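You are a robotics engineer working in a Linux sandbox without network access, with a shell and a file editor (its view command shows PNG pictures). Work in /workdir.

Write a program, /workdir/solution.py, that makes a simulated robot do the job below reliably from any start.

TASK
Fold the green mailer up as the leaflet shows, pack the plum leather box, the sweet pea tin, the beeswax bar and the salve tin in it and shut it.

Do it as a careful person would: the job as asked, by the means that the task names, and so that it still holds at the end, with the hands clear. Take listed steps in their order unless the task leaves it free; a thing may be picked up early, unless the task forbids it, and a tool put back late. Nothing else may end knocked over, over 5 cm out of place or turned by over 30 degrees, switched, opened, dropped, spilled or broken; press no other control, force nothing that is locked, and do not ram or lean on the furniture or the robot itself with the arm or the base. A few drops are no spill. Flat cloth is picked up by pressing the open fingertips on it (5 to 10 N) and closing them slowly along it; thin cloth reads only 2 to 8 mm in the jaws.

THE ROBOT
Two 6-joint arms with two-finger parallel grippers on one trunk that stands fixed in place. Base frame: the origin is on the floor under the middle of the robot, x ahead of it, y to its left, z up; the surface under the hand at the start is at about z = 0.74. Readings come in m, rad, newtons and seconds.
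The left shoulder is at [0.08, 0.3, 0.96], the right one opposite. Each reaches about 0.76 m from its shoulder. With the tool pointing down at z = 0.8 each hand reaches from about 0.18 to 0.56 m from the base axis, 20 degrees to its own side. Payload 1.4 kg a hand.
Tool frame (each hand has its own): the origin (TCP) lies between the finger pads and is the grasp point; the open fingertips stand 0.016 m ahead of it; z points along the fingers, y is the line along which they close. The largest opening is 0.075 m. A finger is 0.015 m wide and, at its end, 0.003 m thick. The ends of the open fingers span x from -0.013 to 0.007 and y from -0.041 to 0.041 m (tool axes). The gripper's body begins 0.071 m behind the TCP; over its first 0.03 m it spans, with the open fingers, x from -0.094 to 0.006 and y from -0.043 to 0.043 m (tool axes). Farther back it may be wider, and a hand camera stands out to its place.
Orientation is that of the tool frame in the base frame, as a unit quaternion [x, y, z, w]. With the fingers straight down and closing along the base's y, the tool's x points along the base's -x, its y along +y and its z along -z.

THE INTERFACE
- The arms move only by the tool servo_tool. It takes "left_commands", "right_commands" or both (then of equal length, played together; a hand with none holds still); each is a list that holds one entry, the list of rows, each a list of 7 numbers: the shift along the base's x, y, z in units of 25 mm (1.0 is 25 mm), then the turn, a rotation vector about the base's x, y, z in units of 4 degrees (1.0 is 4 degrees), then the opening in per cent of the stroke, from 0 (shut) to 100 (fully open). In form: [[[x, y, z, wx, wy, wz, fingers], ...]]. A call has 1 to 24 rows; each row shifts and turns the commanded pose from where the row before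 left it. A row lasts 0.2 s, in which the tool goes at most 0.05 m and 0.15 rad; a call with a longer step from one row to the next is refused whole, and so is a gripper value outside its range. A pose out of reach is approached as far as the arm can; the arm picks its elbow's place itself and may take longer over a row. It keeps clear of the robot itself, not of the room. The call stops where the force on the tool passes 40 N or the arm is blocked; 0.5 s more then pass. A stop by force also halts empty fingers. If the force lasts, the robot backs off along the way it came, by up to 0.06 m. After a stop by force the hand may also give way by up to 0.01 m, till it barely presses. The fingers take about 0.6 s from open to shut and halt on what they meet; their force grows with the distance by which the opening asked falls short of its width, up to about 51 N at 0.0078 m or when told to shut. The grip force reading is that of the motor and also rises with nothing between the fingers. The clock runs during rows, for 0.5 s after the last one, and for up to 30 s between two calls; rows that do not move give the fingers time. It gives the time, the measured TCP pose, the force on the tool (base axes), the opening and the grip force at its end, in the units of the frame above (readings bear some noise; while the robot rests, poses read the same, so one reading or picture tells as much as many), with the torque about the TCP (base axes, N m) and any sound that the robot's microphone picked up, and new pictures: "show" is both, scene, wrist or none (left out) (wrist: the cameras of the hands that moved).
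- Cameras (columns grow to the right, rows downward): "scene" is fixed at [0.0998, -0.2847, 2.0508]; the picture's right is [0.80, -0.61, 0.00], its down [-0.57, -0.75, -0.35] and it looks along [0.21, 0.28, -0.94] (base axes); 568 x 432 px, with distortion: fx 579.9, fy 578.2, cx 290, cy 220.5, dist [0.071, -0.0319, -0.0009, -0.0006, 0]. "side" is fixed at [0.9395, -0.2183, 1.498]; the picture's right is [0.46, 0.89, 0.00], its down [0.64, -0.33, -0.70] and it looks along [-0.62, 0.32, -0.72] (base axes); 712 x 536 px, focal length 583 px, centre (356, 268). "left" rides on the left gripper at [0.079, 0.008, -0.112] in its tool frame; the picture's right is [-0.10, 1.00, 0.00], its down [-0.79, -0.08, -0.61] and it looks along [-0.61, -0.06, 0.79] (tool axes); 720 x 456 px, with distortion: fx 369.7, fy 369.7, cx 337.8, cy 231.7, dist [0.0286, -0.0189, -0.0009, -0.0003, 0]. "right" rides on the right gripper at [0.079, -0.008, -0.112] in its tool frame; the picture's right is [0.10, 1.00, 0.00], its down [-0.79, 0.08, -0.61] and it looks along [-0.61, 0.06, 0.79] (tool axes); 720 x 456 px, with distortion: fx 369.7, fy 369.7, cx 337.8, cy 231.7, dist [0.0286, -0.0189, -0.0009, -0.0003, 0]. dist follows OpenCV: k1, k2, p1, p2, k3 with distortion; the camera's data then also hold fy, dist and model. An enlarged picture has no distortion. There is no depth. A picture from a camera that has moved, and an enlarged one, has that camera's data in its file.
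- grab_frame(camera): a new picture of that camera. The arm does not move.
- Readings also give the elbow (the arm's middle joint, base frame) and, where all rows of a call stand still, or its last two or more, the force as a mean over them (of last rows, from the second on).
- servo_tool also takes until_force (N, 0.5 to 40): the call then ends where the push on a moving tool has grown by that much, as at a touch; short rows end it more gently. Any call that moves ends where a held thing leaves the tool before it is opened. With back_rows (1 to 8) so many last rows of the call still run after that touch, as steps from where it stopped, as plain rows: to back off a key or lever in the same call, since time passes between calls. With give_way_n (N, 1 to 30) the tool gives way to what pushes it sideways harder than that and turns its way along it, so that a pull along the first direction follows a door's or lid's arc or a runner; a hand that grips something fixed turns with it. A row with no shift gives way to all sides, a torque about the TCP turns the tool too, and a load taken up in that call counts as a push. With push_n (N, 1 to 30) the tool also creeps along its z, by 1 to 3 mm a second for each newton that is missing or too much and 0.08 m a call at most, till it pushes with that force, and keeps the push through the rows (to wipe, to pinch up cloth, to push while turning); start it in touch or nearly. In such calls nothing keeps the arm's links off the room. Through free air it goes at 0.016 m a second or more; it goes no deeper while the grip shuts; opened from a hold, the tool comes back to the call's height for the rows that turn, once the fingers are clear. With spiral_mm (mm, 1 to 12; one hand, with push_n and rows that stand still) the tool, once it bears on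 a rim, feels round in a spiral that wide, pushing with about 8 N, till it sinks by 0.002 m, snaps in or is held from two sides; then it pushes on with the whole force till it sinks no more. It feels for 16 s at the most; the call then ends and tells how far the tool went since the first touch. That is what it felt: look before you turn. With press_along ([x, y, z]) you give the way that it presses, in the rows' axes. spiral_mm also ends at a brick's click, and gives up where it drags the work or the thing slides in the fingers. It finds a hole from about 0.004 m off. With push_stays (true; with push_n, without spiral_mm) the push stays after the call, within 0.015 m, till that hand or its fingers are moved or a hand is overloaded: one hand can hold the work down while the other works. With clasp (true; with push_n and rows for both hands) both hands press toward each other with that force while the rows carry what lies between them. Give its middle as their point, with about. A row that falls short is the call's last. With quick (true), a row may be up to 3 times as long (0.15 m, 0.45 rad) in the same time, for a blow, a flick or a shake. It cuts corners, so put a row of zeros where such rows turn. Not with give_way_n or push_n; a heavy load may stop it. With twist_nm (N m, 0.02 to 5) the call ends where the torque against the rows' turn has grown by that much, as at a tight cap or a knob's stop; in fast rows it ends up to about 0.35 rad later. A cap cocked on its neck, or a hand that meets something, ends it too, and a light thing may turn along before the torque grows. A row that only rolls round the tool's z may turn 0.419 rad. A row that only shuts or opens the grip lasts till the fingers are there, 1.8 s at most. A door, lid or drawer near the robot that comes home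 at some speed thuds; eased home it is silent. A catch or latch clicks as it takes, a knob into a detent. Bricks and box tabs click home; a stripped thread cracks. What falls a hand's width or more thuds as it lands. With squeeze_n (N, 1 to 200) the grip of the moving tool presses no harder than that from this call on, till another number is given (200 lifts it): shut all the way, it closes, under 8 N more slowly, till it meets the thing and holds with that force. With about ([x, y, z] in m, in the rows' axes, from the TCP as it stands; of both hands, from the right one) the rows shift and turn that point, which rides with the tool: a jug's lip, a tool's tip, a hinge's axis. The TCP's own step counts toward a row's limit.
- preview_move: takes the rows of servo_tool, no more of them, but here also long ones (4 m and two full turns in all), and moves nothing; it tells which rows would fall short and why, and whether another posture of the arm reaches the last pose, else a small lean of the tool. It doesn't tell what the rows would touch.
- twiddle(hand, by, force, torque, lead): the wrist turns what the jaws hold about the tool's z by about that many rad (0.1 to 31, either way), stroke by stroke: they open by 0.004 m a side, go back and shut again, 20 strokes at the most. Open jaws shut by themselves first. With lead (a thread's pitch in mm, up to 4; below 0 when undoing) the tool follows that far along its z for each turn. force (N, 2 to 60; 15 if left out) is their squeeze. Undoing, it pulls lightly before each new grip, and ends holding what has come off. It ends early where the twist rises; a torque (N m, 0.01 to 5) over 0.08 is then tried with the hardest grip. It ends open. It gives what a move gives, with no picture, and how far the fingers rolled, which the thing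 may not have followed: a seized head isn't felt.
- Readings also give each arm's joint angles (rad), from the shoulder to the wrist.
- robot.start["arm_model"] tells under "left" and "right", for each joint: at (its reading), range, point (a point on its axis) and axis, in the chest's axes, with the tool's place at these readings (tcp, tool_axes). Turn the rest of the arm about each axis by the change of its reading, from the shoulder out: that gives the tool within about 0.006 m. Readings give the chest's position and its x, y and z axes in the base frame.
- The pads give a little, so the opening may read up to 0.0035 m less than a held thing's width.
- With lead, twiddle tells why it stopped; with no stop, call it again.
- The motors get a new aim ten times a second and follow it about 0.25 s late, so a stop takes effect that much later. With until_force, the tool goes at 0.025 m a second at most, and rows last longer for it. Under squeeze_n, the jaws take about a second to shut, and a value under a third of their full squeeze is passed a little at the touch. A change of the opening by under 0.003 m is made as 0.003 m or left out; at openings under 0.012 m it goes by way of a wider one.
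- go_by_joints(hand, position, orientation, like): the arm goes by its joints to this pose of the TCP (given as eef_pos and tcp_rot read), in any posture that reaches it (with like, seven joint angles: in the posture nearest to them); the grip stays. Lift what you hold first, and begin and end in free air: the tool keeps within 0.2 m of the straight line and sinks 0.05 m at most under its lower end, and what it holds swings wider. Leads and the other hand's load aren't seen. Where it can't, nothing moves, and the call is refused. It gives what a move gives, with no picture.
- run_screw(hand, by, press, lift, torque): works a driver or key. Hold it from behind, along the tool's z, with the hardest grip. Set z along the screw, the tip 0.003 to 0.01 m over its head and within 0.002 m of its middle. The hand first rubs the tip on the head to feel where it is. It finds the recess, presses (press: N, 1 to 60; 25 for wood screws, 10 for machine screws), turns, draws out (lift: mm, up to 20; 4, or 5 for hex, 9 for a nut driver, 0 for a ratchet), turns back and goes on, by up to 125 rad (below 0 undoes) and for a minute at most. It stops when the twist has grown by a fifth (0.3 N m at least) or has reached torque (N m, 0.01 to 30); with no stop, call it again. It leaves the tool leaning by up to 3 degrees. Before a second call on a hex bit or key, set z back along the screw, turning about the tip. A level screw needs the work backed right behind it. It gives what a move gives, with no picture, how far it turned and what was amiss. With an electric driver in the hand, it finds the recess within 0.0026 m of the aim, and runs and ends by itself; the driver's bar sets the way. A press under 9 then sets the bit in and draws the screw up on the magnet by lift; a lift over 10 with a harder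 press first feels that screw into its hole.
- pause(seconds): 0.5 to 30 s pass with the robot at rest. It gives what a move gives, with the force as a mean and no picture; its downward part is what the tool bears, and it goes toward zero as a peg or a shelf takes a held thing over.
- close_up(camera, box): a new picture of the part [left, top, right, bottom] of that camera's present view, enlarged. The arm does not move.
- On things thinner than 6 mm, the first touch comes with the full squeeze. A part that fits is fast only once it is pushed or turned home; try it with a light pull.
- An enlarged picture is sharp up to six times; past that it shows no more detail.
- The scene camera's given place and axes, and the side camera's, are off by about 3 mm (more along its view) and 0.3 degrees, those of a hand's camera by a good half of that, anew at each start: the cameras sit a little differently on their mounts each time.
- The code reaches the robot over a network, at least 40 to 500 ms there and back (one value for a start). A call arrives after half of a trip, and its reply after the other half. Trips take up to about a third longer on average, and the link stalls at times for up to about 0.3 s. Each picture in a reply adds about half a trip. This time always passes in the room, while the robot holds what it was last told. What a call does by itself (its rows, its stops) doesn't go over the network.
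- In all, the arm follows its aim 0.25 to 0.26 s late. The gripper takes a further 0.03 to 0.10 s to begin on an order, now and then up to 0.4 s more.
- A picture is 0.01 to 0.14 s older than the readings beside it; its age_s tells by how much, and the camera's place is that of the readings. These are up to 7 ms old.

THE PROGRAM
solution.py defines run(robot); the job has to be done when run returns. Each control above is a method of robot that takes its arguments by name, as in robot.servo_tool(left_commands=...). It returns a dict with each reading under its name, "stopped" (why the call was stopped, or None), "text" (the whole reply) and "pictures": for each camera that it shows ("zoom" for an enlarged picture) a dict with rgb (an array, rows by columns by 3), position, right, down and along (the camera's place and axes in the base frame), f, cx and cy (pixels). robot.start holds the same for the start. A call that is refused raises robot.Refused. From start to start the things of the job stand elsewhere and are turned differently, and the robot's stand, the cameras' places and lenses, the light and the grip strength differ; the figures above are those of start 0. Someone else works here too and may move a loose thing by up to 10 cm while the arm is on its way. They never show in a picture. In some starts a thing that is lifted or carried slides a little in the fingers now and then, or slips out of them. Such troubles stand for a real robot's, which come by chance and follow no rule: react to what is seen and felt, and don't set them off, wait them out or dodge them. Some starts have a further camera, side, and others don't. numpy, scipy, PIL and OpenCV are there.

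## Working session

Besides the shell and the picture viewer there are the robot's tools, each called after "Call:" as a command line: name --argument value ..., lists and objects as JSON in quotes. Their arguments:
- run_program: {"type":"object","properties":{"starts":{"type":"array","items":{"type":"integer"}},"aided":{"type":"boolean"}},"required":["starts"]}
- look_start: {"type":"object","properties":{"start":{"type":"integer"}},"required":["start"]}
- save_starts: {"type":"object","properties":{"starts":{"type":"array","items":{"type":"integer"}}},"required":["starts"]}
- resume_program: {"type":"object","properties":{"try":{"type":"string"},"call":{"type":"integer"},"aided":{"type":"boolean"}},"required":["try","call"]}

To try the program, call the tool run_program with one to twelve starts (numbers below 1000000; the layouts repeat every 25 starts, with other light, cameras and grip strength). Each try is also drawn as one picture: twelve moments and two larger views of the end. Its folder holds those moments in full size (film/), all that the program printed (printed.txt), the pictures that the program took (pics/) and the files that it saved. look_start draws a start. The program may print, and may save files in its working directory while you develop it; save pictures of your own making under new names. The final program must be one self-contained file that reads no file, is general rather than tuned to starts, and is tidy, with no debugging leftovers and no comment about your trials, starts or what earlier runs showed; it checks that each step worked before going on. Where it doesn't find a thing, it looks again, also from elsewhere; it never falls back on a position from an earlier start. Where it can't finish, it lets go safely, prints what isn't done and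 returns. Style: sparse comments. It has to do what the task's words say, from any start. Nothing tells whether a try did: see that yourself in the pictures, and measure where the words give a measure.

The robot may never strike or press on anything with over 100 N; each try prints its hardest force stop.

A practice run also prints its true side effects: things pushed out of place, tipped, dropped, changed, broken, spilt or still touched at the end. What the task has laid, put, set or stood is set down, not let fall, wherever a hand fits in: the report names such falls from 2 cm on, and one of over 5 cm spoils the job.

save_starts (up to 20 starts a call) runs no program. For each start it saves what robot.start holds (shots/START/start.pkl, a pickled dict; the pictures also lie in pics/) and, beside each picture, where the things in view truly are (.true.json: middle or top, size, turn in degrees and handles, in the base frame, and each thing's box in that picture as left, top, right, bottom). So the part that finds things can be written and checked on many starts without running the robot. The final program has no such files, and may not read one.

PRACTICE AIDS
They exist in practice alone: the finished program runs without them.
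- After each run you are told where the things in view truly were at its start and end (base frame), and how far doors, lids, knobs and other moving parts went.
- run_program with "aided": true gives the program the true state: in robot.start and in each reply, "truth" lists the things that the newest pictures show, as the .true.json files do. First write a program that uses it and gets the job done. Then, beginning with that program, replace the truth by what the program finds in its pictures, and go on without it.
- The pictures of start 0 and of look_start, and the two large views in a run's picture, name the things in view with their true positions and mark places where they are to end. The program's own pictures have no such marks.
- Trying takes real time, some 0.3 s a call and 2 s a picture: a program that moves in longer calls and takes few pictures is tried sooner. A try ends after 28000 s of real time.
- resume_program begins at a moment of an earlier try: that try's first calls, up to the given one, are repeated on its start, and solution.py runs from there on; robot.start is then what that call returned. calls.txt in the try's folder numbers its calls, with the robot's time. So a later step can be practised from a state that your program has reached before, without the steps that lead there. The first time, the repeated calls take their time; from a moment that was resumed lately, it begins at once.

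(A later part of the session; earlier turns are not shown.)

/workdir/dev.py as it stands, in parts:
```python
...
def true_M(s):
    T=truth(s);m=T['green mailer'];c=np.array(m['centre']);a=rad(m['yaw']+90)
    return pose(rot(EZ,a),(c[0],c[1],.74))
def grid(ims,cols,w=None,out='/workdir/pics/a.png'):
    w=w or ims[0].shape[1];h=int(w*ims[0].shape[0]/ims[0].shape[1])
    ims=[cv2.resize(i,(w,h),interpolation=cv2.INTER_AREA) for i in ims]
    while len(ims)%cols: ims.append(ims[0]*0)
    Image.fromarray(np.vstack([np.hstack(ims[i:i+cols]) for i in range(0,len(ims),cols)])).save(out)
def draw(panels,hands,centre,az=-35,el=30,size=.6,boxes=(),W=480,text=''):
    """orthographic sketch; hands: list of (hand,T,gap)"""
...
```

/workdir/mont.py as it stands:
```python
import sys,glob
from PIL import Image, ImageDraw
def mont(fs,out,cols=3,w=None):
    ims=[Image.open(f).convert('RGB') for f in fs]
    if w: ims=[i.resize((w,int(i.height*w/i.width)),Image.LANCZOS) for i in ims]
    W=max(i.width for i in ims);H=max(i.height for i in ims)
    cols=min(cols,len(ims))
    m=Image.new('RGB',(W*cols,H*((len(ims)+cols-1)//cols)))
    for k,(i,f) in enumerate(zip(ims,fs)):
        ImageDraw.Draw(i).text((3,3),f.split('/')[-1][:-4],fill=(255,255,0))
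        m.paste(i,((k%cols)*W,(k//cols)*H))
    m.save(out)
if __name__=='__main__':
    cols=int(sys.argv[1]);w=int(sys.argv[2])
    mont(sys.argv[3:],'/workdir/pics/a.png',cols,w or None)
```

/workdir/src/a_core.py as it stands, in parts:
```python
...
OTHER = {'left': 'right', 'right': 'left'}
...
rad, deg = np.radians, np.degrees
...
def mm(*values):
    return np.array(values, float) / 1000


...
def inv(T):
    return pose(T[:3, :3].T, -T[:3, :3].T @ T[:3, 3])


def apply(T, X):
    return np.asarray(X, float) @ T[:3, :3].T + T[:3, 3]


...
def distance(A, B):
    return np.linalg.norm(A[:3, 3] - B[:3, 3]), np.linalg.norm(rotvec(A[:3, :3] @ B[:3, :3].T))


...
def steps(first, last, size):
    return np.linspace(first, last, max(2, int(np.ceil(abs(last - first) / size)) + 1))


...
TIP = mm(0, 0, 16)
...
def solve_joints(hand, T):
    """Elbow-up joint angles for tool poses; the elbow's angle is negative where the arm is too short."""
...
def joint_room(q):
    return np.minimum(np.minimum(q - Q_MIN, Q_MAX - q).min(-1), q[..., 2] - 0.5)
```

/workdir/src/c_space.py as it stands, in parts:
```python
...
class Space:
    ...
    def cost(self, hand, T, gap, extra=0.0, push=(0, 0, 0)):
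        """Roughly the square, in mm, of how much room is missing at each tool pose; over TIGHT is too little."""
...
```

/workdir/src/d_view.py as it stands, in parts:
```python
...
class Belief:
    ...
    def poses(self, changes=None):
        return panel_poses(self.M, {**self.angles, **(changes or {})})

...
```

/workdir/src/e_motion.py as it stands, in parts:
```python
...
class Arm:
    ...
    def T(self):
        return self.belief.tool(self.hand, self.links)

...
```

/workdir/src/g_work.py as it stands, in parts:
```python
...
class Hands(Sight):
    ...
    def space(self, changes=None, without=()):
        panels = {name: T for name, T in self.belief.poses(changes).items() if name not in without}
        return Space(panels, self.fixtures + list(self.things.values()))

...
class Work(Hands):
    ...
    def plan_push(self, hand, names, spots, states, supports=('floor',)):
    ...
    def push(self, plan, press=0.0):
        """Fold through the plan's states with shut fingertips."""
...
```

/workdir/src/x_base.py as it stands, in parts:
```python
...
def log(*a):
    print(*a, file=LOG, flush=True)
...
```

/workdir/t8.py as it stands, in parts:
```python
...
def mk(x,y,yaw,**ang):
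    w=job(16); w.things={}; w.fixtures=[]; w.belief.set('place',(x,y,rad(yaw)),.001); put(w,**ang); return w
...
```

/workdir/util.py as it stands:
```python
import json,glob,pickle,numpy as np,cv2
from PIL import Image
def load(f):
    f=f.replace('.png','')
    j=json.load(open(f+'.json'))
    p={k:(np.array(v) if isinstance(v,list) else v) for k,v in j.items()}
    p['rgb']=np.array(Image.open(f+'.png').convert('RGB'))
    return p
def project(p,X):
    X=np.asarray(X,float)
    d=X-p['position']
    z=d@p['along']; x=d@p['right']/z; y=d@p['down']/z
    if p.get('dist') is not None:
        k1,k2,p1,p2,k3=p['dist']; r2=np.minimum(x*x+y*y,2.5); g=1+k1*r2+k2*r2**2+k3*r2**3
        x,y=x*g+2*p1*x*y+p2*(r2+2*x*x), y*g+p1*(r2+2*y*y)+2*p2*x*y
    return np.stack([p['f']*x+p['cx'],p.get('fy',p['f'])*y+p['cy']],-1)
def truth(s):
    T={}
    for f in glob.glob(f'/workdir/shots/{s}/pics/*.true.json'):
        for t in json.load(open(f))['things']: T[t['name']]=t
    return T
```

```bash
cd /workdir; cat > lg.sh <<'E'
#!/bin/bash
# lg.sh run [pattern-from] : compact log
awk -v p="${2:-.}" 'f||$0~p{f=1;print}' runs/$1/log.txt | grep -v '^wall clock' | cut -c1-${3:-170}
E
chmod +x lg.sh; ./lg.sh 026_start16 'CHECKPOINT backpry'; tail -5 runs/026_start22/log.txt; ./lg.sh 026_start2 'CHECKPOINT backhoist' | grep -v '^[0-9]'
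```

```text
CHECKPOINT backpry 23 t=30.5 20:22:30 cpu 4
   hoist right back 65 0 (-1, 0)
24 34s l [75, 61, 36] e[1, -2, 4] F[1, -1, -2] g70  
25 38s l [-135, 255, 174] e[-2, 0, 0] F[4, -2, 1] g40 r [100, -132, 42] e[0, 1, -2] F[-2, -2, 2] g75  
   LOOK [154, 134] 26 38s dM [0.7, 0.3] -0.1  Rbe:15
27 39s r [98, -134, 22] e[-2, -1, -3] F[0, -1, 2] g75  
28 40s r [98, -134, 24] e[-2, -1, -1] F[-1, -1, -2] g75  
29 42s r [96, -134, 6] e[-4, -1, -5] F[-4, -3, 2] g75  
30 43s r [97, -134, 1] e[-3, -1, -2] F[1, 1, 5] g75  
31 45s r [97, -134, 1] e[-3, -1, -2] F[-4, -2, 5] g60  
32 49s r [80, -132, 31] e[1, 1, -1] F[1, 0, 3] g60  
   MID 33 49s dM [-0.4, 1.2] -0.1  Rbe:14(16) back:65(-0) front:1
      force right [-1.8 -0.2  0.3] ff [ 0.   0.  -1.3]
34 52s r [89, -134, 19] e[-4, -1, -2] F[-5, -3, 2] g60  
35 53s r [89, -134, 19] e[-4, -1, -2] F[-5, -2, 3] g60  
36 54s r [94, -134, 23] e[1, -1, 2] F[-5, -4, 1] g75  
37 56s r [72, -133, 55] e[-1, 0, 0] F[3, 3, -2] g75  
   LOOK [964, 871] 41 56s dM [1.4, -0.3] -0.0  Rbe:14 back:24 front:1
CHECKPOINT backhoist 41 t=55.5 20:24:05 cpu 5
   steer left 73.13922352518978
   plan right 20 0 29.0 [-22. 194.  18.]
42 64s l [-27, 192, 29] e[-2, 0, -4] F[-6, 0, 0] g70 r [193, -164, 42] e[-2, -1, -7] F[-7, 1, 3] g0  
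43 65s l [-26, 193, 10] e[-1, 1, -2] F[0, -1, 1] g70  
44 68s l [-28, 191, 5] e[-3, -1, 2] F[-3, 1, 22] g70  
   LOOK [116, 104] 45 68s dM [1.4, 0.2] -0.0  Rbe:12(15) back:24? front:1?
46 71s r [166, -110, 23] e[-2, 0, -4] F[5, 0, -4] g0  
47 76s r [-18, -83, 60] e[-7, -3, -10] F[7, 0, -2] g0  
   MID 48 76s dM [-0.6, -1.0] -0.0  Lbe:1 Lfe:1 Rbe:12(15) back:24 front:1?
      force right [-0.  -0.3  0.2] ff [-1.4 -0.  -1.7]
49 79s r [123, -103, 102] e[2, 0, -1] F[7, 0, -3] g0  
   LOOK [638, 434] 53 79s dM [0.6, -0.7] 0.3  Lbe:1 Lfe:1 Rbe:12(10) Rwing:1 back:18(95) front:1? lid:-1
CHECKPOINT back 53 t=79.4 20:25:32 cpu 8
   hoist left front 55 467 (1, 32)
   hoist right front 55 28 (-1, 48)
   across right 11 1.8 (((-0.096), 0), -1, (4, 4, 1.7777777777777777))
   plan right 12 56 6.8 [-50.  64.  19.]
54 83s l [-26, 192, 34] e[-1, -1, 2] F[1, 1, -2] g70  
55 89s l [-133, 70, 125] e[-83, 6, 92] F[2, -3, 0] g70 r [-75, -207, 96] e[15, -55, 58] F[4, 1, 0] g50  
56 91s l [-51, 67, 28] e[-1, 3, -4] F[-4, 2, 0] g70 r [-90, -153, 37] e[0, 0, -1] F[-3, -3, 1] g50  
57 92s l [-52, 67, 9] e[-2, 3, -3] F[-1, 0, 2] g70  
58 95s l [-50, 66, 3] e[0, 2, 0] F[-2, 2, 22] g70  
   LOOK [113, 77] 59 95s dM [0.6, -0.7] 0.3  Lbe:1 Lfe:1 Rbe:12(10) Rwing:1 back:18(95) lid:-1
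60 97s r [-92, -154, 9] e[-2, -1, -2] F[0, 0, 3] g50  
61 98s r [-92, -153, 2] e[-2, -1, -1] F[0, -2, 7] g50  
62 100s r [-92, -143, 2] e[-2, -1, 0] F[-4, -7, 2] g50  
   miss [-1.6 -1.2 -0.1]
64 102s r [-92, -124, 49] e[2, 2, 3] F[-1, -5, 0] g50  
   MID 65 102s dM [1.6, -0.6] 0.3  Lbe:1 Lfe:1 Rbe:12?(10) Rfe:46(0) Rwing:1? back:18?(95) lid:-1?
      force right [-0.2  4.4 -1.6] ff [ 0.   4.4 -1.3]
66 104s r [-96, -139, 77] e[-2, 1, 1] F[-1, 2, -3] g50  
   LOOK [845, 491] 70 104s dM [1.6, -0.3] 0.4  Lbe:1(-1) Lfe:1 Rbe:12?(10) Rfe:19 Rwing:1? back:18?(95) lid:-1?
CHECKPOINT frontpry 70 t=104.1 20:26:55 cpu 9
   hoist right front 55 28 (-1, 48)
71 108s l [-50, 67, 34] e[0, 2, 1] F[-2, 1, -2] g70  
72 112s l [-133, 256, 174] e[-3, 1, 0] F[4, -1, 1] g40 r [-101, -124, 48] e[-1, 1, 0] F[3, 2, -2] g75  
   LOOK [203, 140] 73 112s dM [1.9, -0.5] 0.4  Lbe:1(-1) Lfe:1 Rbe:12(10) Rfe:19 Rwing:1? back:19(95) lid:-1?
74 114s r [-102, -125, 30] e[-2, 0, 0] F[-1, -1, 2] g75  
75 115s r [-103, -125, 15] e[-3, 0, 0] F[1, -1, 3] g75  
76 116s r [-102, -125, 8] e[-2, 0, 0] F[1, 0, 3] g75  
77 118s r [-102, -124, 7] e[-2, 1, -1] F[-1, -2, 4] g60  
78 122s r [-81, -125, 33] e[-1, 0, 0] F[-6, 0, 5] g60  
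   MID 79 122s dM [3.1, -2.4] -1.6  Lbe:1?(-1) Lfe:1 Rbe:12(10) Rfe:21 Rwing:1? back:19(95) front:54(0) lid:-1?
      force right [ 0.7 -0.5 -0.2] ff [ 0.   0.  -1.3]
   LOOK [616, 392] 83 122s dM [0.9, 0.2] -0.0  Lbe:1?(-1) Lfe:1 Rbe:12(10) Rfe:21 Rwing:1? back:19(95) front:54 lid:-1?
CHECKPOINT fronthoist 83 t=122.0 20:27:58 cpu 10
   grip left 2 4
84 126s l [-113, 72, 77] e[0, -2, 1] F[3, -2, -1] g40  
   LOOK [79, 64] 85 126s dM [0.8, -0.1] -0.0  Lbe:1?(-1) Lfe:1 Rbe:12(10) Rfe:20 Rwing:1? back:19?(95) front:54 lid:-1?
86 128s l [-104, 69, 58] e[0, 1, -1] F[-4, 2, 0] g40  
87 129s l [-93, 61, 31] e[-3, 1, -2] F[-2, 2, 2] g40  
88 131s l [-86, 63, 35] e[-1, 3, -2] F[-3, 3, 0] g3  
89 132s r [-80, -127, 34] e[-1, -1, 1] F[-1, -1, 2] g60  
90 133s r [-82, -126, 38] e[-3, 0, 5] F[0, -1, 3] g75  
91 135s r [-58, -154, 48] e[-1, 1, 0] F[-5, 1, 2] g75  
92 138s l [-64, 60, 41] e[2, 0, 0] F[-2, 0, 15] g3  
   LOOK [769, 443] 96 138s dM [0.6, -0.8] -0.2  Lbe:1?(-1) Lfe:1 Rbe:12(10) Rfe:21 Rwing:1? back:19?(95) front:90 lid:-1?
CHECKPOINT grip 96 t=137.9 20:29:19 cpu 11
97 145s r [-65, -164, 48] e[3, 1, 3] F[-1, 1, 2] g0  
   LOOK [115, 66] 98 145s dM [0.5, 0.2] -0.1  Lbe:1?(-1) Lfe:1 Rbe:12(10) Rfe:21 Rwing:1? back:19?(95) front:90 lid:-1?
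99 147s r [-58, -149, 38] e[-2, 0, -1] F[-1, -1, 3] g0  
100 150s r [-42, -66, 41] e[-3, 3, 2] F[4, -1, -2] g0  
   MID 101 150s dM [0.5, 0.2] -0.1  Lbe:1?(-1) Lfe:1 Rbe:12(10) Rfe:156(20) Rwing:1? back:20(95) front:90 lid:-1?
      force left [ -0.1  -0.3 -14.3] ff [  0.   0. -14.]
      force right [-0.9 -1.2  0.6] ff [-1.3  0.8 -0. ]
102 152s r [-33, -143, 53] e[-1, 1, -1] F[2, 2, -4] g0  
   LOOK [867, 484] 106 152s dM [0.8, 0.2] -0.1  Lbe:1?(-1) Lfe:1 Rbe:12(10) Rfe:82 Rwing:1? back:20?(95) front:90 lid:-1?
CHECKPOINT Rfe 106 t=151.9 20:30:56 cpu 13
107 157s r [62, -157, 54] e[-7, 0, -3] F[-6, 1, 2] g0  
   LOOK [115, 65] 108 157s dM [0.9, 0.1] -0.1  Lbe:1?(-1) Lfe:1 Rbe:12(10) Rfe:82 Rwing:1 back:20?(95) front:90 lid:-1?
109 159s r [60, -150, 36] e[-1, 0, -3] F[0, -1, 2] g0  
110 162s r [45, -66, 43] e[6, 1, 7] F[0, 0, 3] g0  
   MID 111 162s dM [0.9, 0.1] -0.1  Lbe:1?(-1) Lfe:1 Rbe:12(10) Rfe:82 Rwing:1 back:20(95) front:90 lid:-1?
      force left [ -0.1  -0.2 -14.7] ff [  0.   0. -14.]
      force right [-0.4 -0.1 -0.3] ff [1.3 0.8 0.1]
112 165s r [23, -136, 55] e[-2, 0, 1] F[-1, 0, -2] g0  
   LOOK [841, 441] 116 165s dM [1.3, -0.7] 0.0  Lbe:1?(-1) Lfe:1 Rbe:12(65) Rfe:64(82) Rwing:1 back:20?(94) front:90 lid:-1?
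CHECKPOINT Rbe 116 t=164.9 20:32:10 cpu 15
   across right 1 7.1 (((-0.016), 0), -1, (0, 32, 7.111111111111111))
117 170s r [-16, -263, 36] e[0, -1, 1] F[4, -1, -1] g0  
   LOOK [110, 60] 118 170s dM [1.3, -0.7] 0.0  Lbe:1?(-1) Lfe:1 Rbe:12(65) Rfe:64(82) Rwing:1? back:20?(94) front:90 lid:-1?
119 172s r [-17, -264, 8] e[-1, -1, 0] F[0, 0, 2] g0  
120 173s r [-19, -263, 0] e[-3, -1, 0] F[0, -1, 8] g0  
121 175s r [-15, -250, 0] e[1, 1, 0] F[-5, -5, 4] g0  
   miss [ 0.5  1.  -0.4]
122 176s r [-12, -231, 37] e[4, 15, 5] F[0, 0, -2] g0  
   MID 123 176s dM [1.2, 0.2] 0.0  Lbe:1?(-1) Lfe:1 Rbe:12(65) Rfe:64(82) Rwing:1? back:20?(94) front:90 lid:-1?
      force left [ -0.   -0.3 -15.5] ff [  0.   0. -14.]
      force right [0.2 1.  0.4] ff [-0.   4.  -0.4]
124 178s r [-10, -216, 73] e[1, 15, 3] F[5, 0, -1] g0  
   MID 125 178s dM [1.2, 0.2] 0.0  Lbe:1?(-1) Lfe:1 Rbe:12(65) Rfe:64(82) Rwing:1? back:20?(94) front:90 lid:-1?
      force left [ -0.   -0.3 -15.5] ff [  0.   0. -14.]
      force right [ 0.2 -0.2  0.8] ff [ 0.   3.3 -1. ]
126 180s r [-13, -196, 98] e[0, 10, 3] F[5, 1, 0] g12  
   MID 127 180s dM [1.2, 0.2] 0.0  Lbe:1?(-1) Lfe:1 Rbe:12(65) Rfe:64(82) Rwing:1? back:20?(94) front:90 lid:-1?
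      force left [ -0.   -0.3 -15.5] ff [  0.   0. -14.]
      force right [ 0.2  0.  -0.2] ff [-0.   2.2 -0.7]
128 182s r [-17, -160, 109] e[-1, 7, 2] F[4, 1, 0] g39  
   MID 129 182s dM [1.2, 0.2] 0.0  Lbe:1?(-1) Lfe:1 Rbe:12(65) Rfe:64(82) Rwing:1? back:20?(94) front:91 lid:-1?
      force left [ -0.   -0.3 -15.5] ff [  0.   0. -14.]
      force right [ 0.2 -0.  -0.2] ff [-0.   1.2 -0.4]
130 184s r [-18, -103, 111] e[-3, 14, 2] F[-2, -4, 0] g51  
   MID 131 184s dM [1.2, 0.2] 0.0  Lbe:1?(-1) Lfe:1 Rbe:12(65) Rfe:64(82) Rwing:1? back:20?(94) front:91 lid:-1?
      force left [ -0.   -0.3 -15.5] ff [  0.   0. -14.]
      force right [ 0.3  0.5 -0.4] ff [ 0.   3.  -1.4]
132 186s r [-24, -95, 72] e[-8, -1, -9] F[-2, -2, 1] g51  
   MID 133 186s dM [1.2, 0.2] 0.0  Lbe:1?(-1) Lfe:1 Rbe:12(65) Rfe:64(82) Rwing:1? back:20?(94) front:91 lid:-1?
      force left [ -0.   -0.3 -15.5] ff [  0.   0. -14.]
      force right [ 0.  -0.2 -0.2] ff [-0.   0.9 -3.2]
134 188s r [-20, -91, 42] e[-4, -3, -5] F[-2, -3, 2] g43  
   MID 135 188s dM [1.2, 0.2] 0.0  Lbe:1?(-1) Lfe:1 Rbe:12(65) Rfe:42(82) Rwing:1? back:20(94) front:91 lid:-1?
      force left [ -0.   -0.3 -15.5] ff [  0.   0. -14.]
      force right [ 0.3  0.2 -2.1] ff [ 0.   0.  -2.7]
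136 190s r [-14, -97, 25] e[2, 3, 2] F[-3, -4, 2] g21  
   MID 137 190s dM [1.2, 0.2] 0.0  Lbe:1?(-1) Lfe:1 Rbe:12(65) Rfe:43(82) Rwing:1? back:20(94) front:91 lid:-1?
      force left [  0.   -0.4 -16.1] ff [  0.   0. -14.]
      force right [ 0.6  0.1 -2.4] ff [ 0.   0.  -0.7]
138 192s r [-16, -102, 23] e[-1, 2, 0] F[2, 5, 0] g0  
139 193s l [-66, 63, 40] e[0, 2, -1] F[-4, 1, 2] g3  
140 194s l [-66, 63, 39] e[-1, 2, -2] F[-3, 2, 0] g27  
141 196s l [-66, 74, 84] e[-1, 1, 0] F[-1, 0, -2] g27  
142 197s r [-34, -115, 8] e[-18, -10, -14] F[1, 0, 6] g0  
   LOOK [707, 85] 146 197s dM [24.8, -0.4] -0.1  Lbe:1?(-1) Lfe:1 Rbe:12(65) Rfe:26(82) Rinner:0(90) Router:0(90) Rtop:-0(90) Rwing:1? back:20(90) front:47(88) lid:-1?
CHECKPOINT rightside 146 t=197.3 20:35:12 cpu 16
END 20:35:12 cpu 16
  File "solution.py", line 1006, in best_plan
    raise Failure(f'no hand can get at the {what}')
<run_path>.Failure: no hand can get at the ear

END 20:26:19 cpu 8
CHECKPOINT backhoist 42 t=63.2 20:24:26 cpu 5
   plan left 16 1 29.0 [ -22. -194.   18.]
   plan right 7 0 29.0 [-22. 194.  18.]
   LOOK [114, 107] 46 76s dM [-0.4, -3.3] 0.1  Lbe:16 back:25?
   MID 50 86s dM [-0.4, -3.3] 0.1  Lbe:16 Lfe:1 Rbe:1 back:25
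      force right [-0.  -1.1  1.4] ff [-1.4 -0.  -1.7]
   LOOK [490, 442] 55 90s dM [-0.2, -2.9] 0.2  Lbe:16 Lfe:1 Rbe:1 Rwing:1 back:23(94)
CHECKPOINT back 55 t=90.3 20:26:04 cpu 8
   hoist left front 55 125 (1, 48)
   hoist right front 55 47 (-1, 48)
   hoist left front 48 0 (1, 48)
   hoist right front 48 35 (-1, 48)
   across left 2 7.1 (((0.088), 0), 1, (-8, -8, 7.111111111111111))
   plan left 9 0 8.0 [-50. -67.  18.]
   LOOK [119, 86] 60 106s dM [-0.2, -3.1] 0.2  Lbe:16 Lfe:1 Rbe:1 Rwing:1 back:23(94)
   miss [-2.4  1.6 -0.3]
   MID 68 115s dM [-0.2, -3.1] 0.2  Lbe:16? Lfe:43(0) Rbe:1 Rwing:1? back:23?(94)
      force left [-0.3 -4.6 -1.3] ff [-0.  -4.4 -1.3]
   LOOK [804, 516] 73 117s dM [-0.2, -4.1] 0.2  Lbe:16? Lfe:18 Rbe:1 Rwing:1? back:23?(90) lid:-0?(-3)
CHECKPOINT frontpry 73 t=116.7 20:27:32 cpu 9
   hoist left front 48 0 (-1, 16)
   LOOK [98, 86] 76 125s dM [-0.3, -3.9] 0.2  Lbe:16 Lfe:18 Rbe:1 Rwing:1? back:23(90) lid:-0?(-3)
   MID 82 136s dM [-3.3, -3.0] -0.8  Lbe:16 Lfe:17 Rbe:1? Rwing:1? back:22(90) front:48(-0) lid:-0?(-3)
      force left [ 0.4  0.  -1.1] ff [ 0.   0.  -1.3]
   LOOK [513, 346] 86 136s dM [-0.7, -3.2] -0.5  Lbe:16 Lfe:17 Rbe:1? Rwing:1? back:22(90) front:48 lid:-0?(-3)
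CHECKPOINT fronthoist 86 t=136.3 20:28:33 cpu 10
   grip right 13 0
   LOOK [103, 42] 89 143s dM [-0.7, -3.2] -0.5  Lbe:16 Lfe:17 Rbe:1? Rwing:1? back:22(90) front:48 lid:-0?(-3)
   LOOK [387, 263] 100 156s dM [0.0, -3.3] 0.2  Lbe:16 Lfe:18 Rbe:1? Rwing:1? back:22(90) front:89 lid:-0?(-3)
CHECKPOINT grip 100 t=156.3 20:30:19 cpu 11
   LOOK [85, 19] 102 163s dM [-1.2, 9.7] 2.2 tilt1 Lbe:16 Lfe:-6(18) Rbe:1? Router:1 Rwing:1? back:22(90) front:86(90) lid:-0?(-3)
   MID 105 168s dM [3.5, -72.2] -5.8  Lbe:16 Lfe:8(18) Rbe:1? Rwing:1? back:22(90) front:92(90) lid:-0?(-3)
      force left [ -1.  -14.7  -3.9] ff [-1.3 -0.8 -0. ]
      force right [ -1.9   6.2 -14. ] ff [  0.   0. -14.]
   LOOK [638, 63] 110 171s dM [4.8, -18.3] -1.9 tilt2 Lbe:16 Lfe:0(69) Rbe:1? Router:2(0) Rwing:1? back:22(90) front:84(87) lid:-0?(-3)
CHECKPOINT Lfe 110 t=170.9 20:32:07 cpu 12
   LOOK [120, 7] 112 177s dM [49.6, -6.6] -8.9  Lbe:16 Lfe:36(70) Rbe:1? Router:1 Rtop:1 Rwing:1? back:22(90) front:81(87) lid:-0?(-3)
   MID 115 182s dM [52.9, -78.6] -15.9  Lbe:16 Lfe:9(70) Rbe:1? Rtop:1 Rwing:1? back:22(90) front:71(87) lid:-0?(-3)
      force left [  9.3 -18.6  -8.3] ff [ 1.3 -0.8 -0. ]
      force right [ -6.    6.5 -10.9] ff [  0.   0. -14.]
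   LOOK [472, 4] 120 185s dM [44.2, -20.2] -5.9 tilt1 Lbe:16(66) Lfe:22(70) Rbe:1? Rtop:1 Rwing:1? back:22(92) front:78(87) lid:-0?(-3)
CHECKPOINT Lbe 120 t=184.8 20:33:36 cpu 14
   across left 406 0.4 (((0.0), 0), 1, (0, -8, 0.4444444444444444))
Traceback (most recent call last):
  File "solution.py", line 1516, in run
    try: f(robot)
         ~^^^^^^^
  File "solution.py", line 1567, in run
    s_back(x); s_push(x); s_front(x); s_ears(x); s_side(x)
                                                 ~~~~~~^^^
  File "solution.py", line 1561, in s_side
    x.roll_side(best_plan([x.plan_side(h)],'side')); STEPWISE=False
                ~~~~~~~~~^^^^^^^^^^^^^^^^^^^^^^^^^
  File "solution.py", line 1006, in best_plan
    raise Failure(f'no hand can get at the {what}')
<run_path>.Failure: no hand can get at the side

END 20:33:36 cpu 14
```

```bash
cd /workdir
cat > t9.py <<'E'
from t8 import *
dev.log=print
w=mk(.422,.034,-5,back=24,right_back_ear=14);M=w.belief.M
A=steps(23,140,12);S=[{'back':a} for a in A];h='right';s=-1
p=w.plan_push(h,(h+' wing','lid','tuck'),[mm(170,s*(110-30*k),0) for k in np.interp(A,(60,120),(0,1))],S,(OTHER[h]+' outer',OTHER[h]+' inner'))
ims=[]
for st,a in zip(S,p.path):
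    F=w.belief.poses(st)['lid']
    print(round(st['back']),(apply(inv(F)@a.T,TIP)*1000).round(),(a.T[:3,2]@F[:3,:3]).round(2),(a.T[:3,0]@F[:3,:3]).round(2),a.push.round(1))
for k in (0,2,4,6,8,10):
    ims.append(draw(w.belief.poses(S[k]),[(h,p.path[k].T,0)],apply(M,(.08,-.1,.08)),az=60,el=15,size=.5))
grid(ims,3)
E
python3 t9.py
```

```text
   plan right 14 0 29.0 [-22. 194.  18.]
23 [ 170. -110.  -16.] [ 0.23  0.9  -0.38] [-0.88  0.36  0.32] [-0.  0.  0.]
35 [ 170. -110.  -10.] [ 0.1   0.99 -0.11] [-0.83  0.14  0.54] [-1.   0.1  1.4]
46 [ 170. -110.   -8.] [ 0.05  1.   -0.04] [-0.6   0.06  0.8 ] [-1.3  0.1  1.2]
58 [ 170. -110.   -9.] [-0.01  1.   -0.05] [-0.25  0.05  0.97] [-1.5  0.1  1. ]
70 [ 170. -105.   -6.] [-0.3   0.95  0.07] [ 0.09 -0.05  1.  ] [-1.8  0.2  0.6]
82 [170. -99.  -6.] [-0.48  0.86  0.16] [0.34 0.01 0.94] [-1.9  0.2  0.3]
93 [170. -93.  -5.] [-0.56  0.76  0.34] [0.57 0.05 0.82] [-2.   0.2 -0.1]
105 [170. -88.  -5.] [-0.54  0.68  0.5 ] [0.74 0.1  0.66] [-2.   0.2 -0.5]
117 [170. -82.  -4.] [-0.47  0.58  0.67] [0.86 0.13 0.49] [-1.9  0.2 -0.9]
128 [170. -80.  -2.] [-0.32  0.53  0.79] [0.95 0.15 0.28] [-1.7  0.1 -1.3]
140 [170. -80.  -1.] [-0.16  0.48  0.86] [0.98 0.16 0.1 ] [-1.4  0.1 -1.7]
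```

View /workdir/pics/a.png

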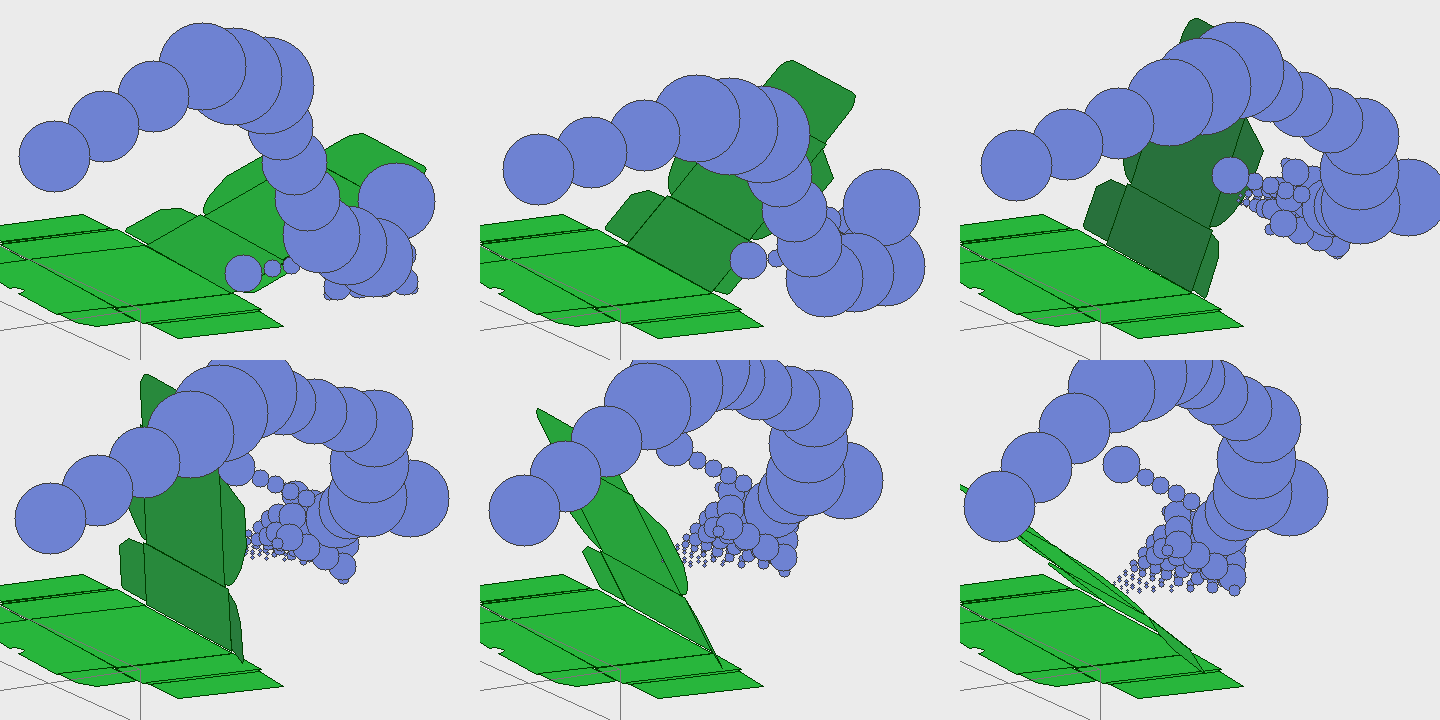

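```bash
cd /workdir; ls runs/026_start16/pics | sed -n 1,60p | tr '\n' ' ' | sed 's/[0-9a-z_]*.json //g'; python3 mont.py 3 520 $(ls runs/026_start16/pics/*.png | awk -F/ '{n=substr($NF,1,3)+0; if(n>=38&&n<=53)print}' | head -9)
```

```text
000_left.png 000_right.png 000_scene.png 000_side.png 003_left.png 004_right.png 006_left.png 007_right.png 010_left.png 011_right.png 016_right.png 022_zoom.png 025_zoom.png 026_zoom.png 027_left.png 028_right.png 032_right.png 041_zoom.png 047_zoom.png 048_zoom.png 049_left.png 050_right.png 055_right.png 060_zoom.png 062_zoom.png 063_zoom.png 064_left.png 065_right.png 074_right.png 081_zoom.png 
```

View /workdir/pics/a.png

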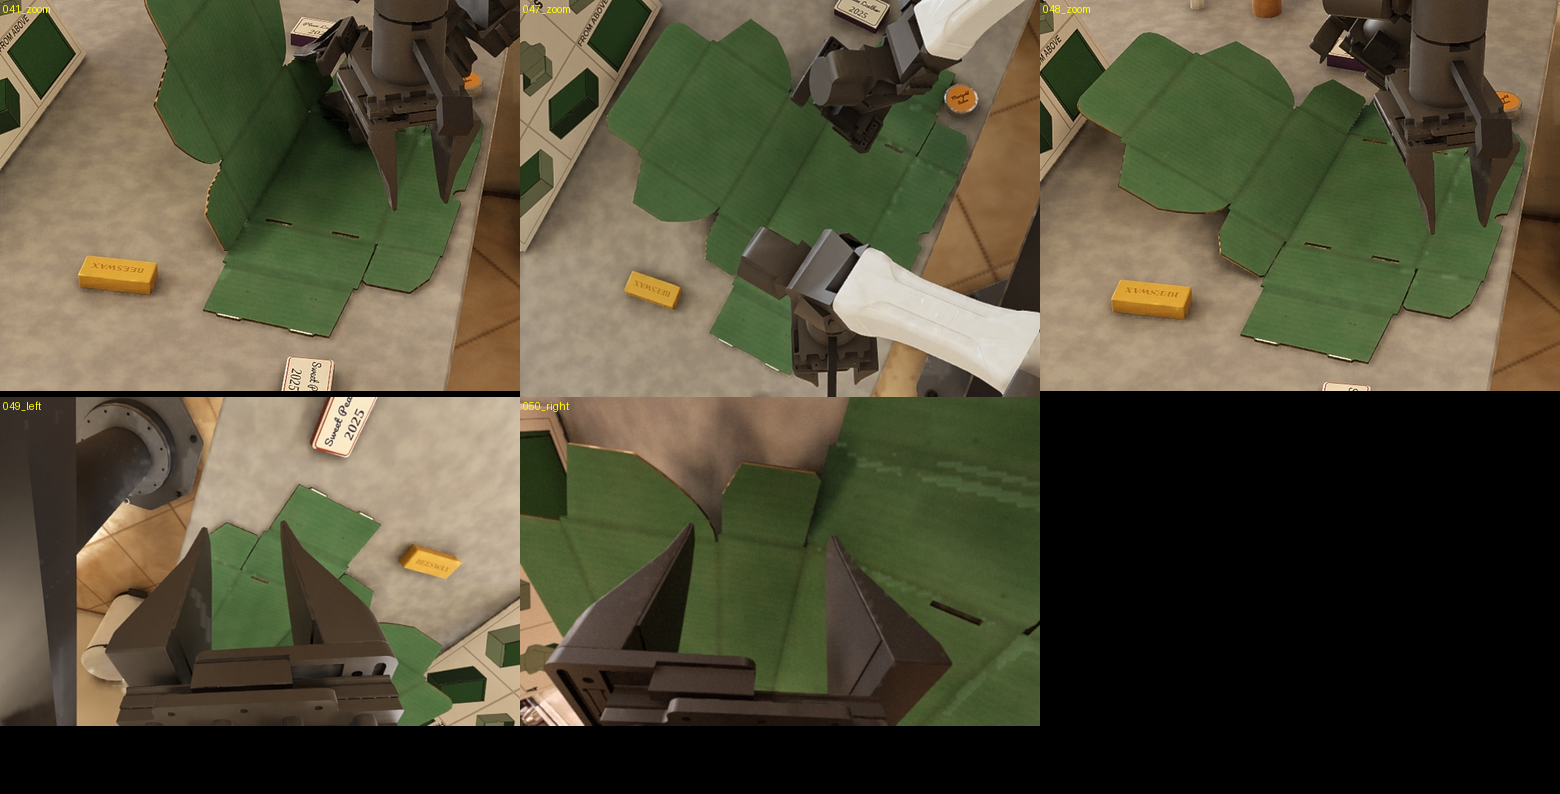

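```bash
cd /workdir; cd runs/026_start16; sed -n 50,62p calls.txt | cut -c1-150; cd ../..; python3 mont.py 3 520 runs/026_start16/pics/{055_right,060_zoom,063_zoom}.png
```

```text
50 79.6 s close_up
51 79.8 s close_up
52 80.1 s grab_frame
53 80.3 s grab_frame
54 83.2 s servo_tool
55 89.2 s servo_tool
56 91.1 s servo_tool
57 92.3 s servo_tool
58 95.0 s servo_tool
59 95.1 s grab_frame
60 96.8 s servo_tool
61 98.2 s servo_tool
62 99.9 s servo_tool
```

View /workdir/pics/a.png

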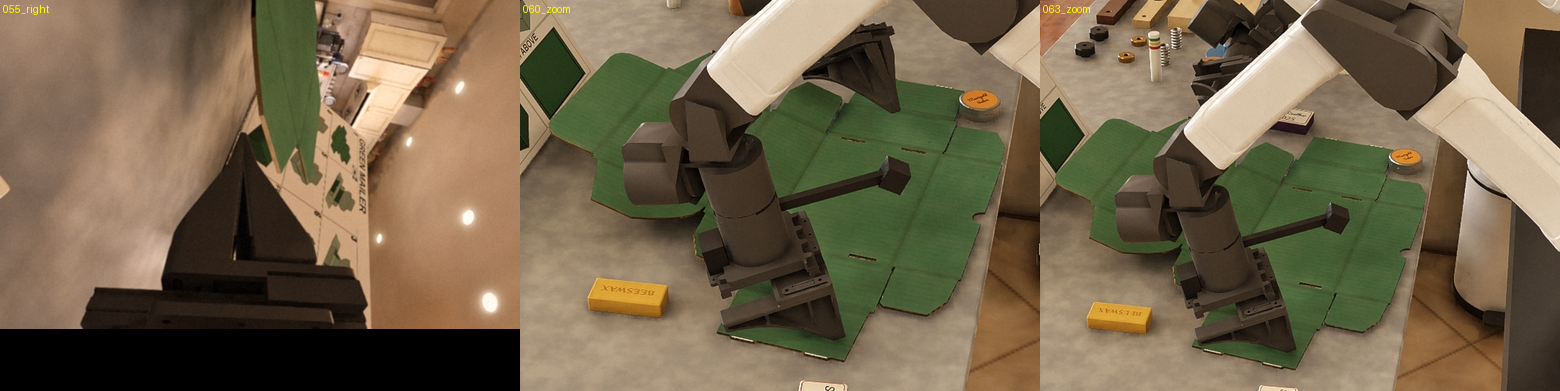

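```bash
cd /workdir; python3 - <<'E'
from dev import *
seen={}
for st in range(25):
    M=true_M(st)
    for n,t in truth(st).items():
        if n.startswith('green') and n not in seen:
            seen[n]=1; c=t.get('centre') or t.get('top')
            print(n[13:],(apply(inv(M),c)*1000).round(1),{k:v for k,v in t.items() if k not in('name','centre','box','top')})
E
```

```text
 [0. 0. 1.] {'size': [0.216, 0.133, 0.003], 'yaw': -65.0, 'tilt': 0, 'foot_top_z': [0.74, 0.743]}
inside [4.5 0.1 3. ] {'size': [0.172, 0.106], 'yaw': -65.0}
front wall [-99.8   1.3   1. ] {'moves': 'turns', 'axis': [-0.42, 0.91, 0.0], 'pivot': [0.247, 0.064, 0.741], 'now': 0.0, 'shut_open': [90.0, 0.0]}
right front ear [-100.1 -134.3    1. ] {'handles': [[0.287, -0.093, 0.741]], 'moves': 'turns', 'axis': [-0.91, -0.42, 0.0], 'pivot': [0.259, -0.046, 0.741], 'now': -0.0, 'shut_open': [90.0, 0.0]}
right outer wall [  -1.  -141.8    1. ] {'moves': 'turns', 'axis': [-0.91, -0.42, 0.0], 'pivot': [0.352, -0.007, 0.741], 'now': 0.0, 'shut_open': [90.0, 0.0]}
left back ear [100.1 134.3   1. ] {'handles': [[0.328, 0.276, 0.741]], 'moves': 'turns', 'axis': [0.91, 0.42, 0.0], 'pivot': [0.356, 0.229, 0.741], 'now': 0.0, 'shut_open': [90.0, 0.0]}
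right wall top [  -0.9 -179.4    1. ] {'moves': 'turns', 'axis': [-0.91, -0.42, 0.0], 'pivot': [0.38, -0.069, 0.741], 'now': 0.0, 'shut_open': [90.0, 0.0]}
left lid wing [202.  120.9   1. ] {'handles': [[0.441, 0.315, 0.741]], 'moves': 'turns', 'axis': [0.91, 0.42, 0.0], 'pivot': [0.447, 0.262, 0.741], 'now': 0.0, 'shut_open': [90.0, 0.0]}
left wall top [  1.3 180.3   1. ] {'moves': 'turns', 'axis': [0.91, 0.42, 0.0], 'pivot': [0.234, 0.252, 0.741], 'now': 0.0, 'shut_open': [90.0, 0.0]}
left inner wall [  2.1 217.5   1. ] {'handles': [[0.206, 0.312, 0.741]], 'moves': 'turns', 'axis': [0.91, 0.42, 0.0], 'pivot': [0.231, 0.258, 0.741], 'now': 0.0, 'shut_open': [90.0, 0.0]}
left outer wall [  1.5 142.8   1. ] {'moves': 'turns', 'axis': [0.91, 0.42, 0.0], 'pivot': [0.262, 0.19, 0.741], 'now': 0.0, 'shut_open': [90.0, 0.0]}
right inner wall [  -1.7 -216.6    1. ] {'handles': [[0.408, -0.129, 0.741]], 'moves': 'turns', 'axis': [-0.91, -0.42, 0.0], 'pivot': [0.383, -0.075, 0.741], 'now': 0.0, 'shut_open': [90.0, 0.0]}
right back ear [ 100.1 -134.3    1. ] {'handles': [[0.326, -0.166, 0.741]], 'moves': 'turns', 'axis': [-0.91, 0.41, 0.0], 'pivot': [0.354, -0.119, 0.741], 'now': 0.0, 'shut_open': [90.0, 0.0]}
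right lid wing [ 201.1 -121.4    1. ] {'handles': [[0.439, -0.205, 0.741]], 'moves': 'turns', 'axis': [-0.91, 0.41, 0.0], 'pivot': [0.445, -0.151, 0.741], 'now': 0.0, 'shut_open': [90.0, 0.0]}
back wall [100.2   0.4   1. ] {'moves': 'turns', 'axis': [-0.41, -0.91, 0.0], 'pivot': [0.366, -0.009, 0.741], 'now': -0.0, 'shut_open': [90.0, 0.0]}
lid [199.1   1.3   1. ] {'moves': 'turns', 'axis': [-0.41, -0.91, 0.0], 'pivot': [0.428, -0.037, 0.741], 'now': -0.0, 'shut_open': [90.0, 0.0]}
left front ear [-101.   133.8    1. ] {'handles': [[0.285, 0.203, 0.741]], 'moves': 'turns', 'axis': [0.91, -0.41, 0.0], 'pivot': [0.257, 0.156, 0.741], 'now': -0.0, 'shut_open': [90.0, 0.0]}
```

```bash
cd /workdir
cat > t9.py <<'E'
from t8 import *
dev.log=print
os_=dev.steer
def st_(h,S):
    r=os_(h,S)
    if r[0]: print('      ',[round(s.space.cost(h,T[None],0,push=s.push)[0]) for s,T in zip(S,r[0])], [round(deg(distance(A,B)[1])) for A,B in zip(r[0],r[0][1:])], [round(1000*joint_room(solve_joints(h,T))) for T in r[0]])
    return r
dev.steer=st_
for P in ((.40,0,0),(.42,.034,-5)):
  w=mk(*P,back=24,right_back_ear=14);M=w.belief.M
  A=steps(23,140,12);S=[{'back':a} for a in A];h='right';s=-1
  for X,Y in (((205,205,180),(112,100,70)),((220,220,180),(112,95,60)),((205,205,205),(112,105,90)),((215,215,170),(112,85,80))):
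    print(X,Y)
    p=w.plan_push(h,(h+' wing','lid','tuck'),[mm(np.interp(a,(50,90,135),X),s*np.interp(a,(50,90,135),Y),0) for a in A],S,(OTHER[h]+' outer',OTHER[h]+' inner'))
E
python3 t9.py
```

```text
(205, 205, 180) (112, 100, 70)
       [29, 11, 8, 21, 22, 1, 0, 0, 0, 0, 0] [14, 12, 15, 7, 14, 14, 8, 7, 4, 3] [148, 153, 145, 146, 206, 179, 192, 181, 185, 235, 325]
   plan right 29 0 20.2 [-22. 194.  18.]
(220, 220, 180) (112, 95, 60)
       [21, 10, 8, 35, 6, 1, 0, 0, 0, 0, 0] [9, 5, 15, 19, 12, 10, 9, 7, 4, 2] [142, 146, 152, 131, 185, 158, 173, 163, 188, 213, 262]
   plan right 35 0 17.7 [-22. 194.  18.]
(205, 205, 205) (112, 105, 90)
       [29, 11, 8, 16, 13, 2, 0, 0, 0, 0, 0] [14, 12, 15, 4, 14, 14, 8, 7, 4, 2] [148, 153, 145, 146, 141, 176, 177, 160, 193, 279, 405]
   plan right 29 0 19.9 [-22. 194.  18.]
(215, 215, 170) (112, 85, 80)
       [24, 12, 8, 34, 30, 1, 0, 0, 0, 0, 0] [17, 9, 15, 11, 21, 10, 9, 7, 4, 2] [139, 133, 145, 156, 234, 152, 184, 157, 164, 172, 245]
   plan right 34 0 19.9 [-22. 194.  18.]
(205, 205, 180) (112, 100, 70)
       [21, 7, 6, 10, 1, 0, 0, 0, 0, 0, 0] [13, 10, 6, 15, 13, 11, 7, 8, 4, 2] [173, 149, 153, 147, 149, 193, 178, 180, 192, 208, 318]
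   plan right 21 0 20.2 [-22. 194.  18.]
(220, 220, 180) (112, 95, 60)
       [15, 7, 6, 18, 4, 0, 0, 0, 0, 0, 0] [13, 10, 14, 6, 15, 11, 7, 6, 5, 2] [144, 144, 150, 169, 213, 297, 179, 169, 207, 237, 340]
   plan right 18 0 17.7 [-22. 194.  18.]
(205, 205, 205) (112, 105, 90)
       [21, 7, 6, 7, 2, 0, 0, 0, 0, 0, 0] [13, 10, 6, 13, 14, 11, 8, 7, 6, 1] [173, 149, 153, 145, 147, 205, 189, 229, 168, 245, 385]
   plan right 21 0 19.9 [-22. 194.  18.]
(215, 215, 170) (112, 85, 80)
       [15, 6, 5, 20, 4, 0, 0, 0, 0, 0, 0] [14, 13, 20, 12, 13, 12, 7, 7, 3, 3] [156, 152, 154, 129, 208, 273, 167, 183, 175, 259, 316]
   plan right 20 0 19.9 [-22. 194.  18.]
```

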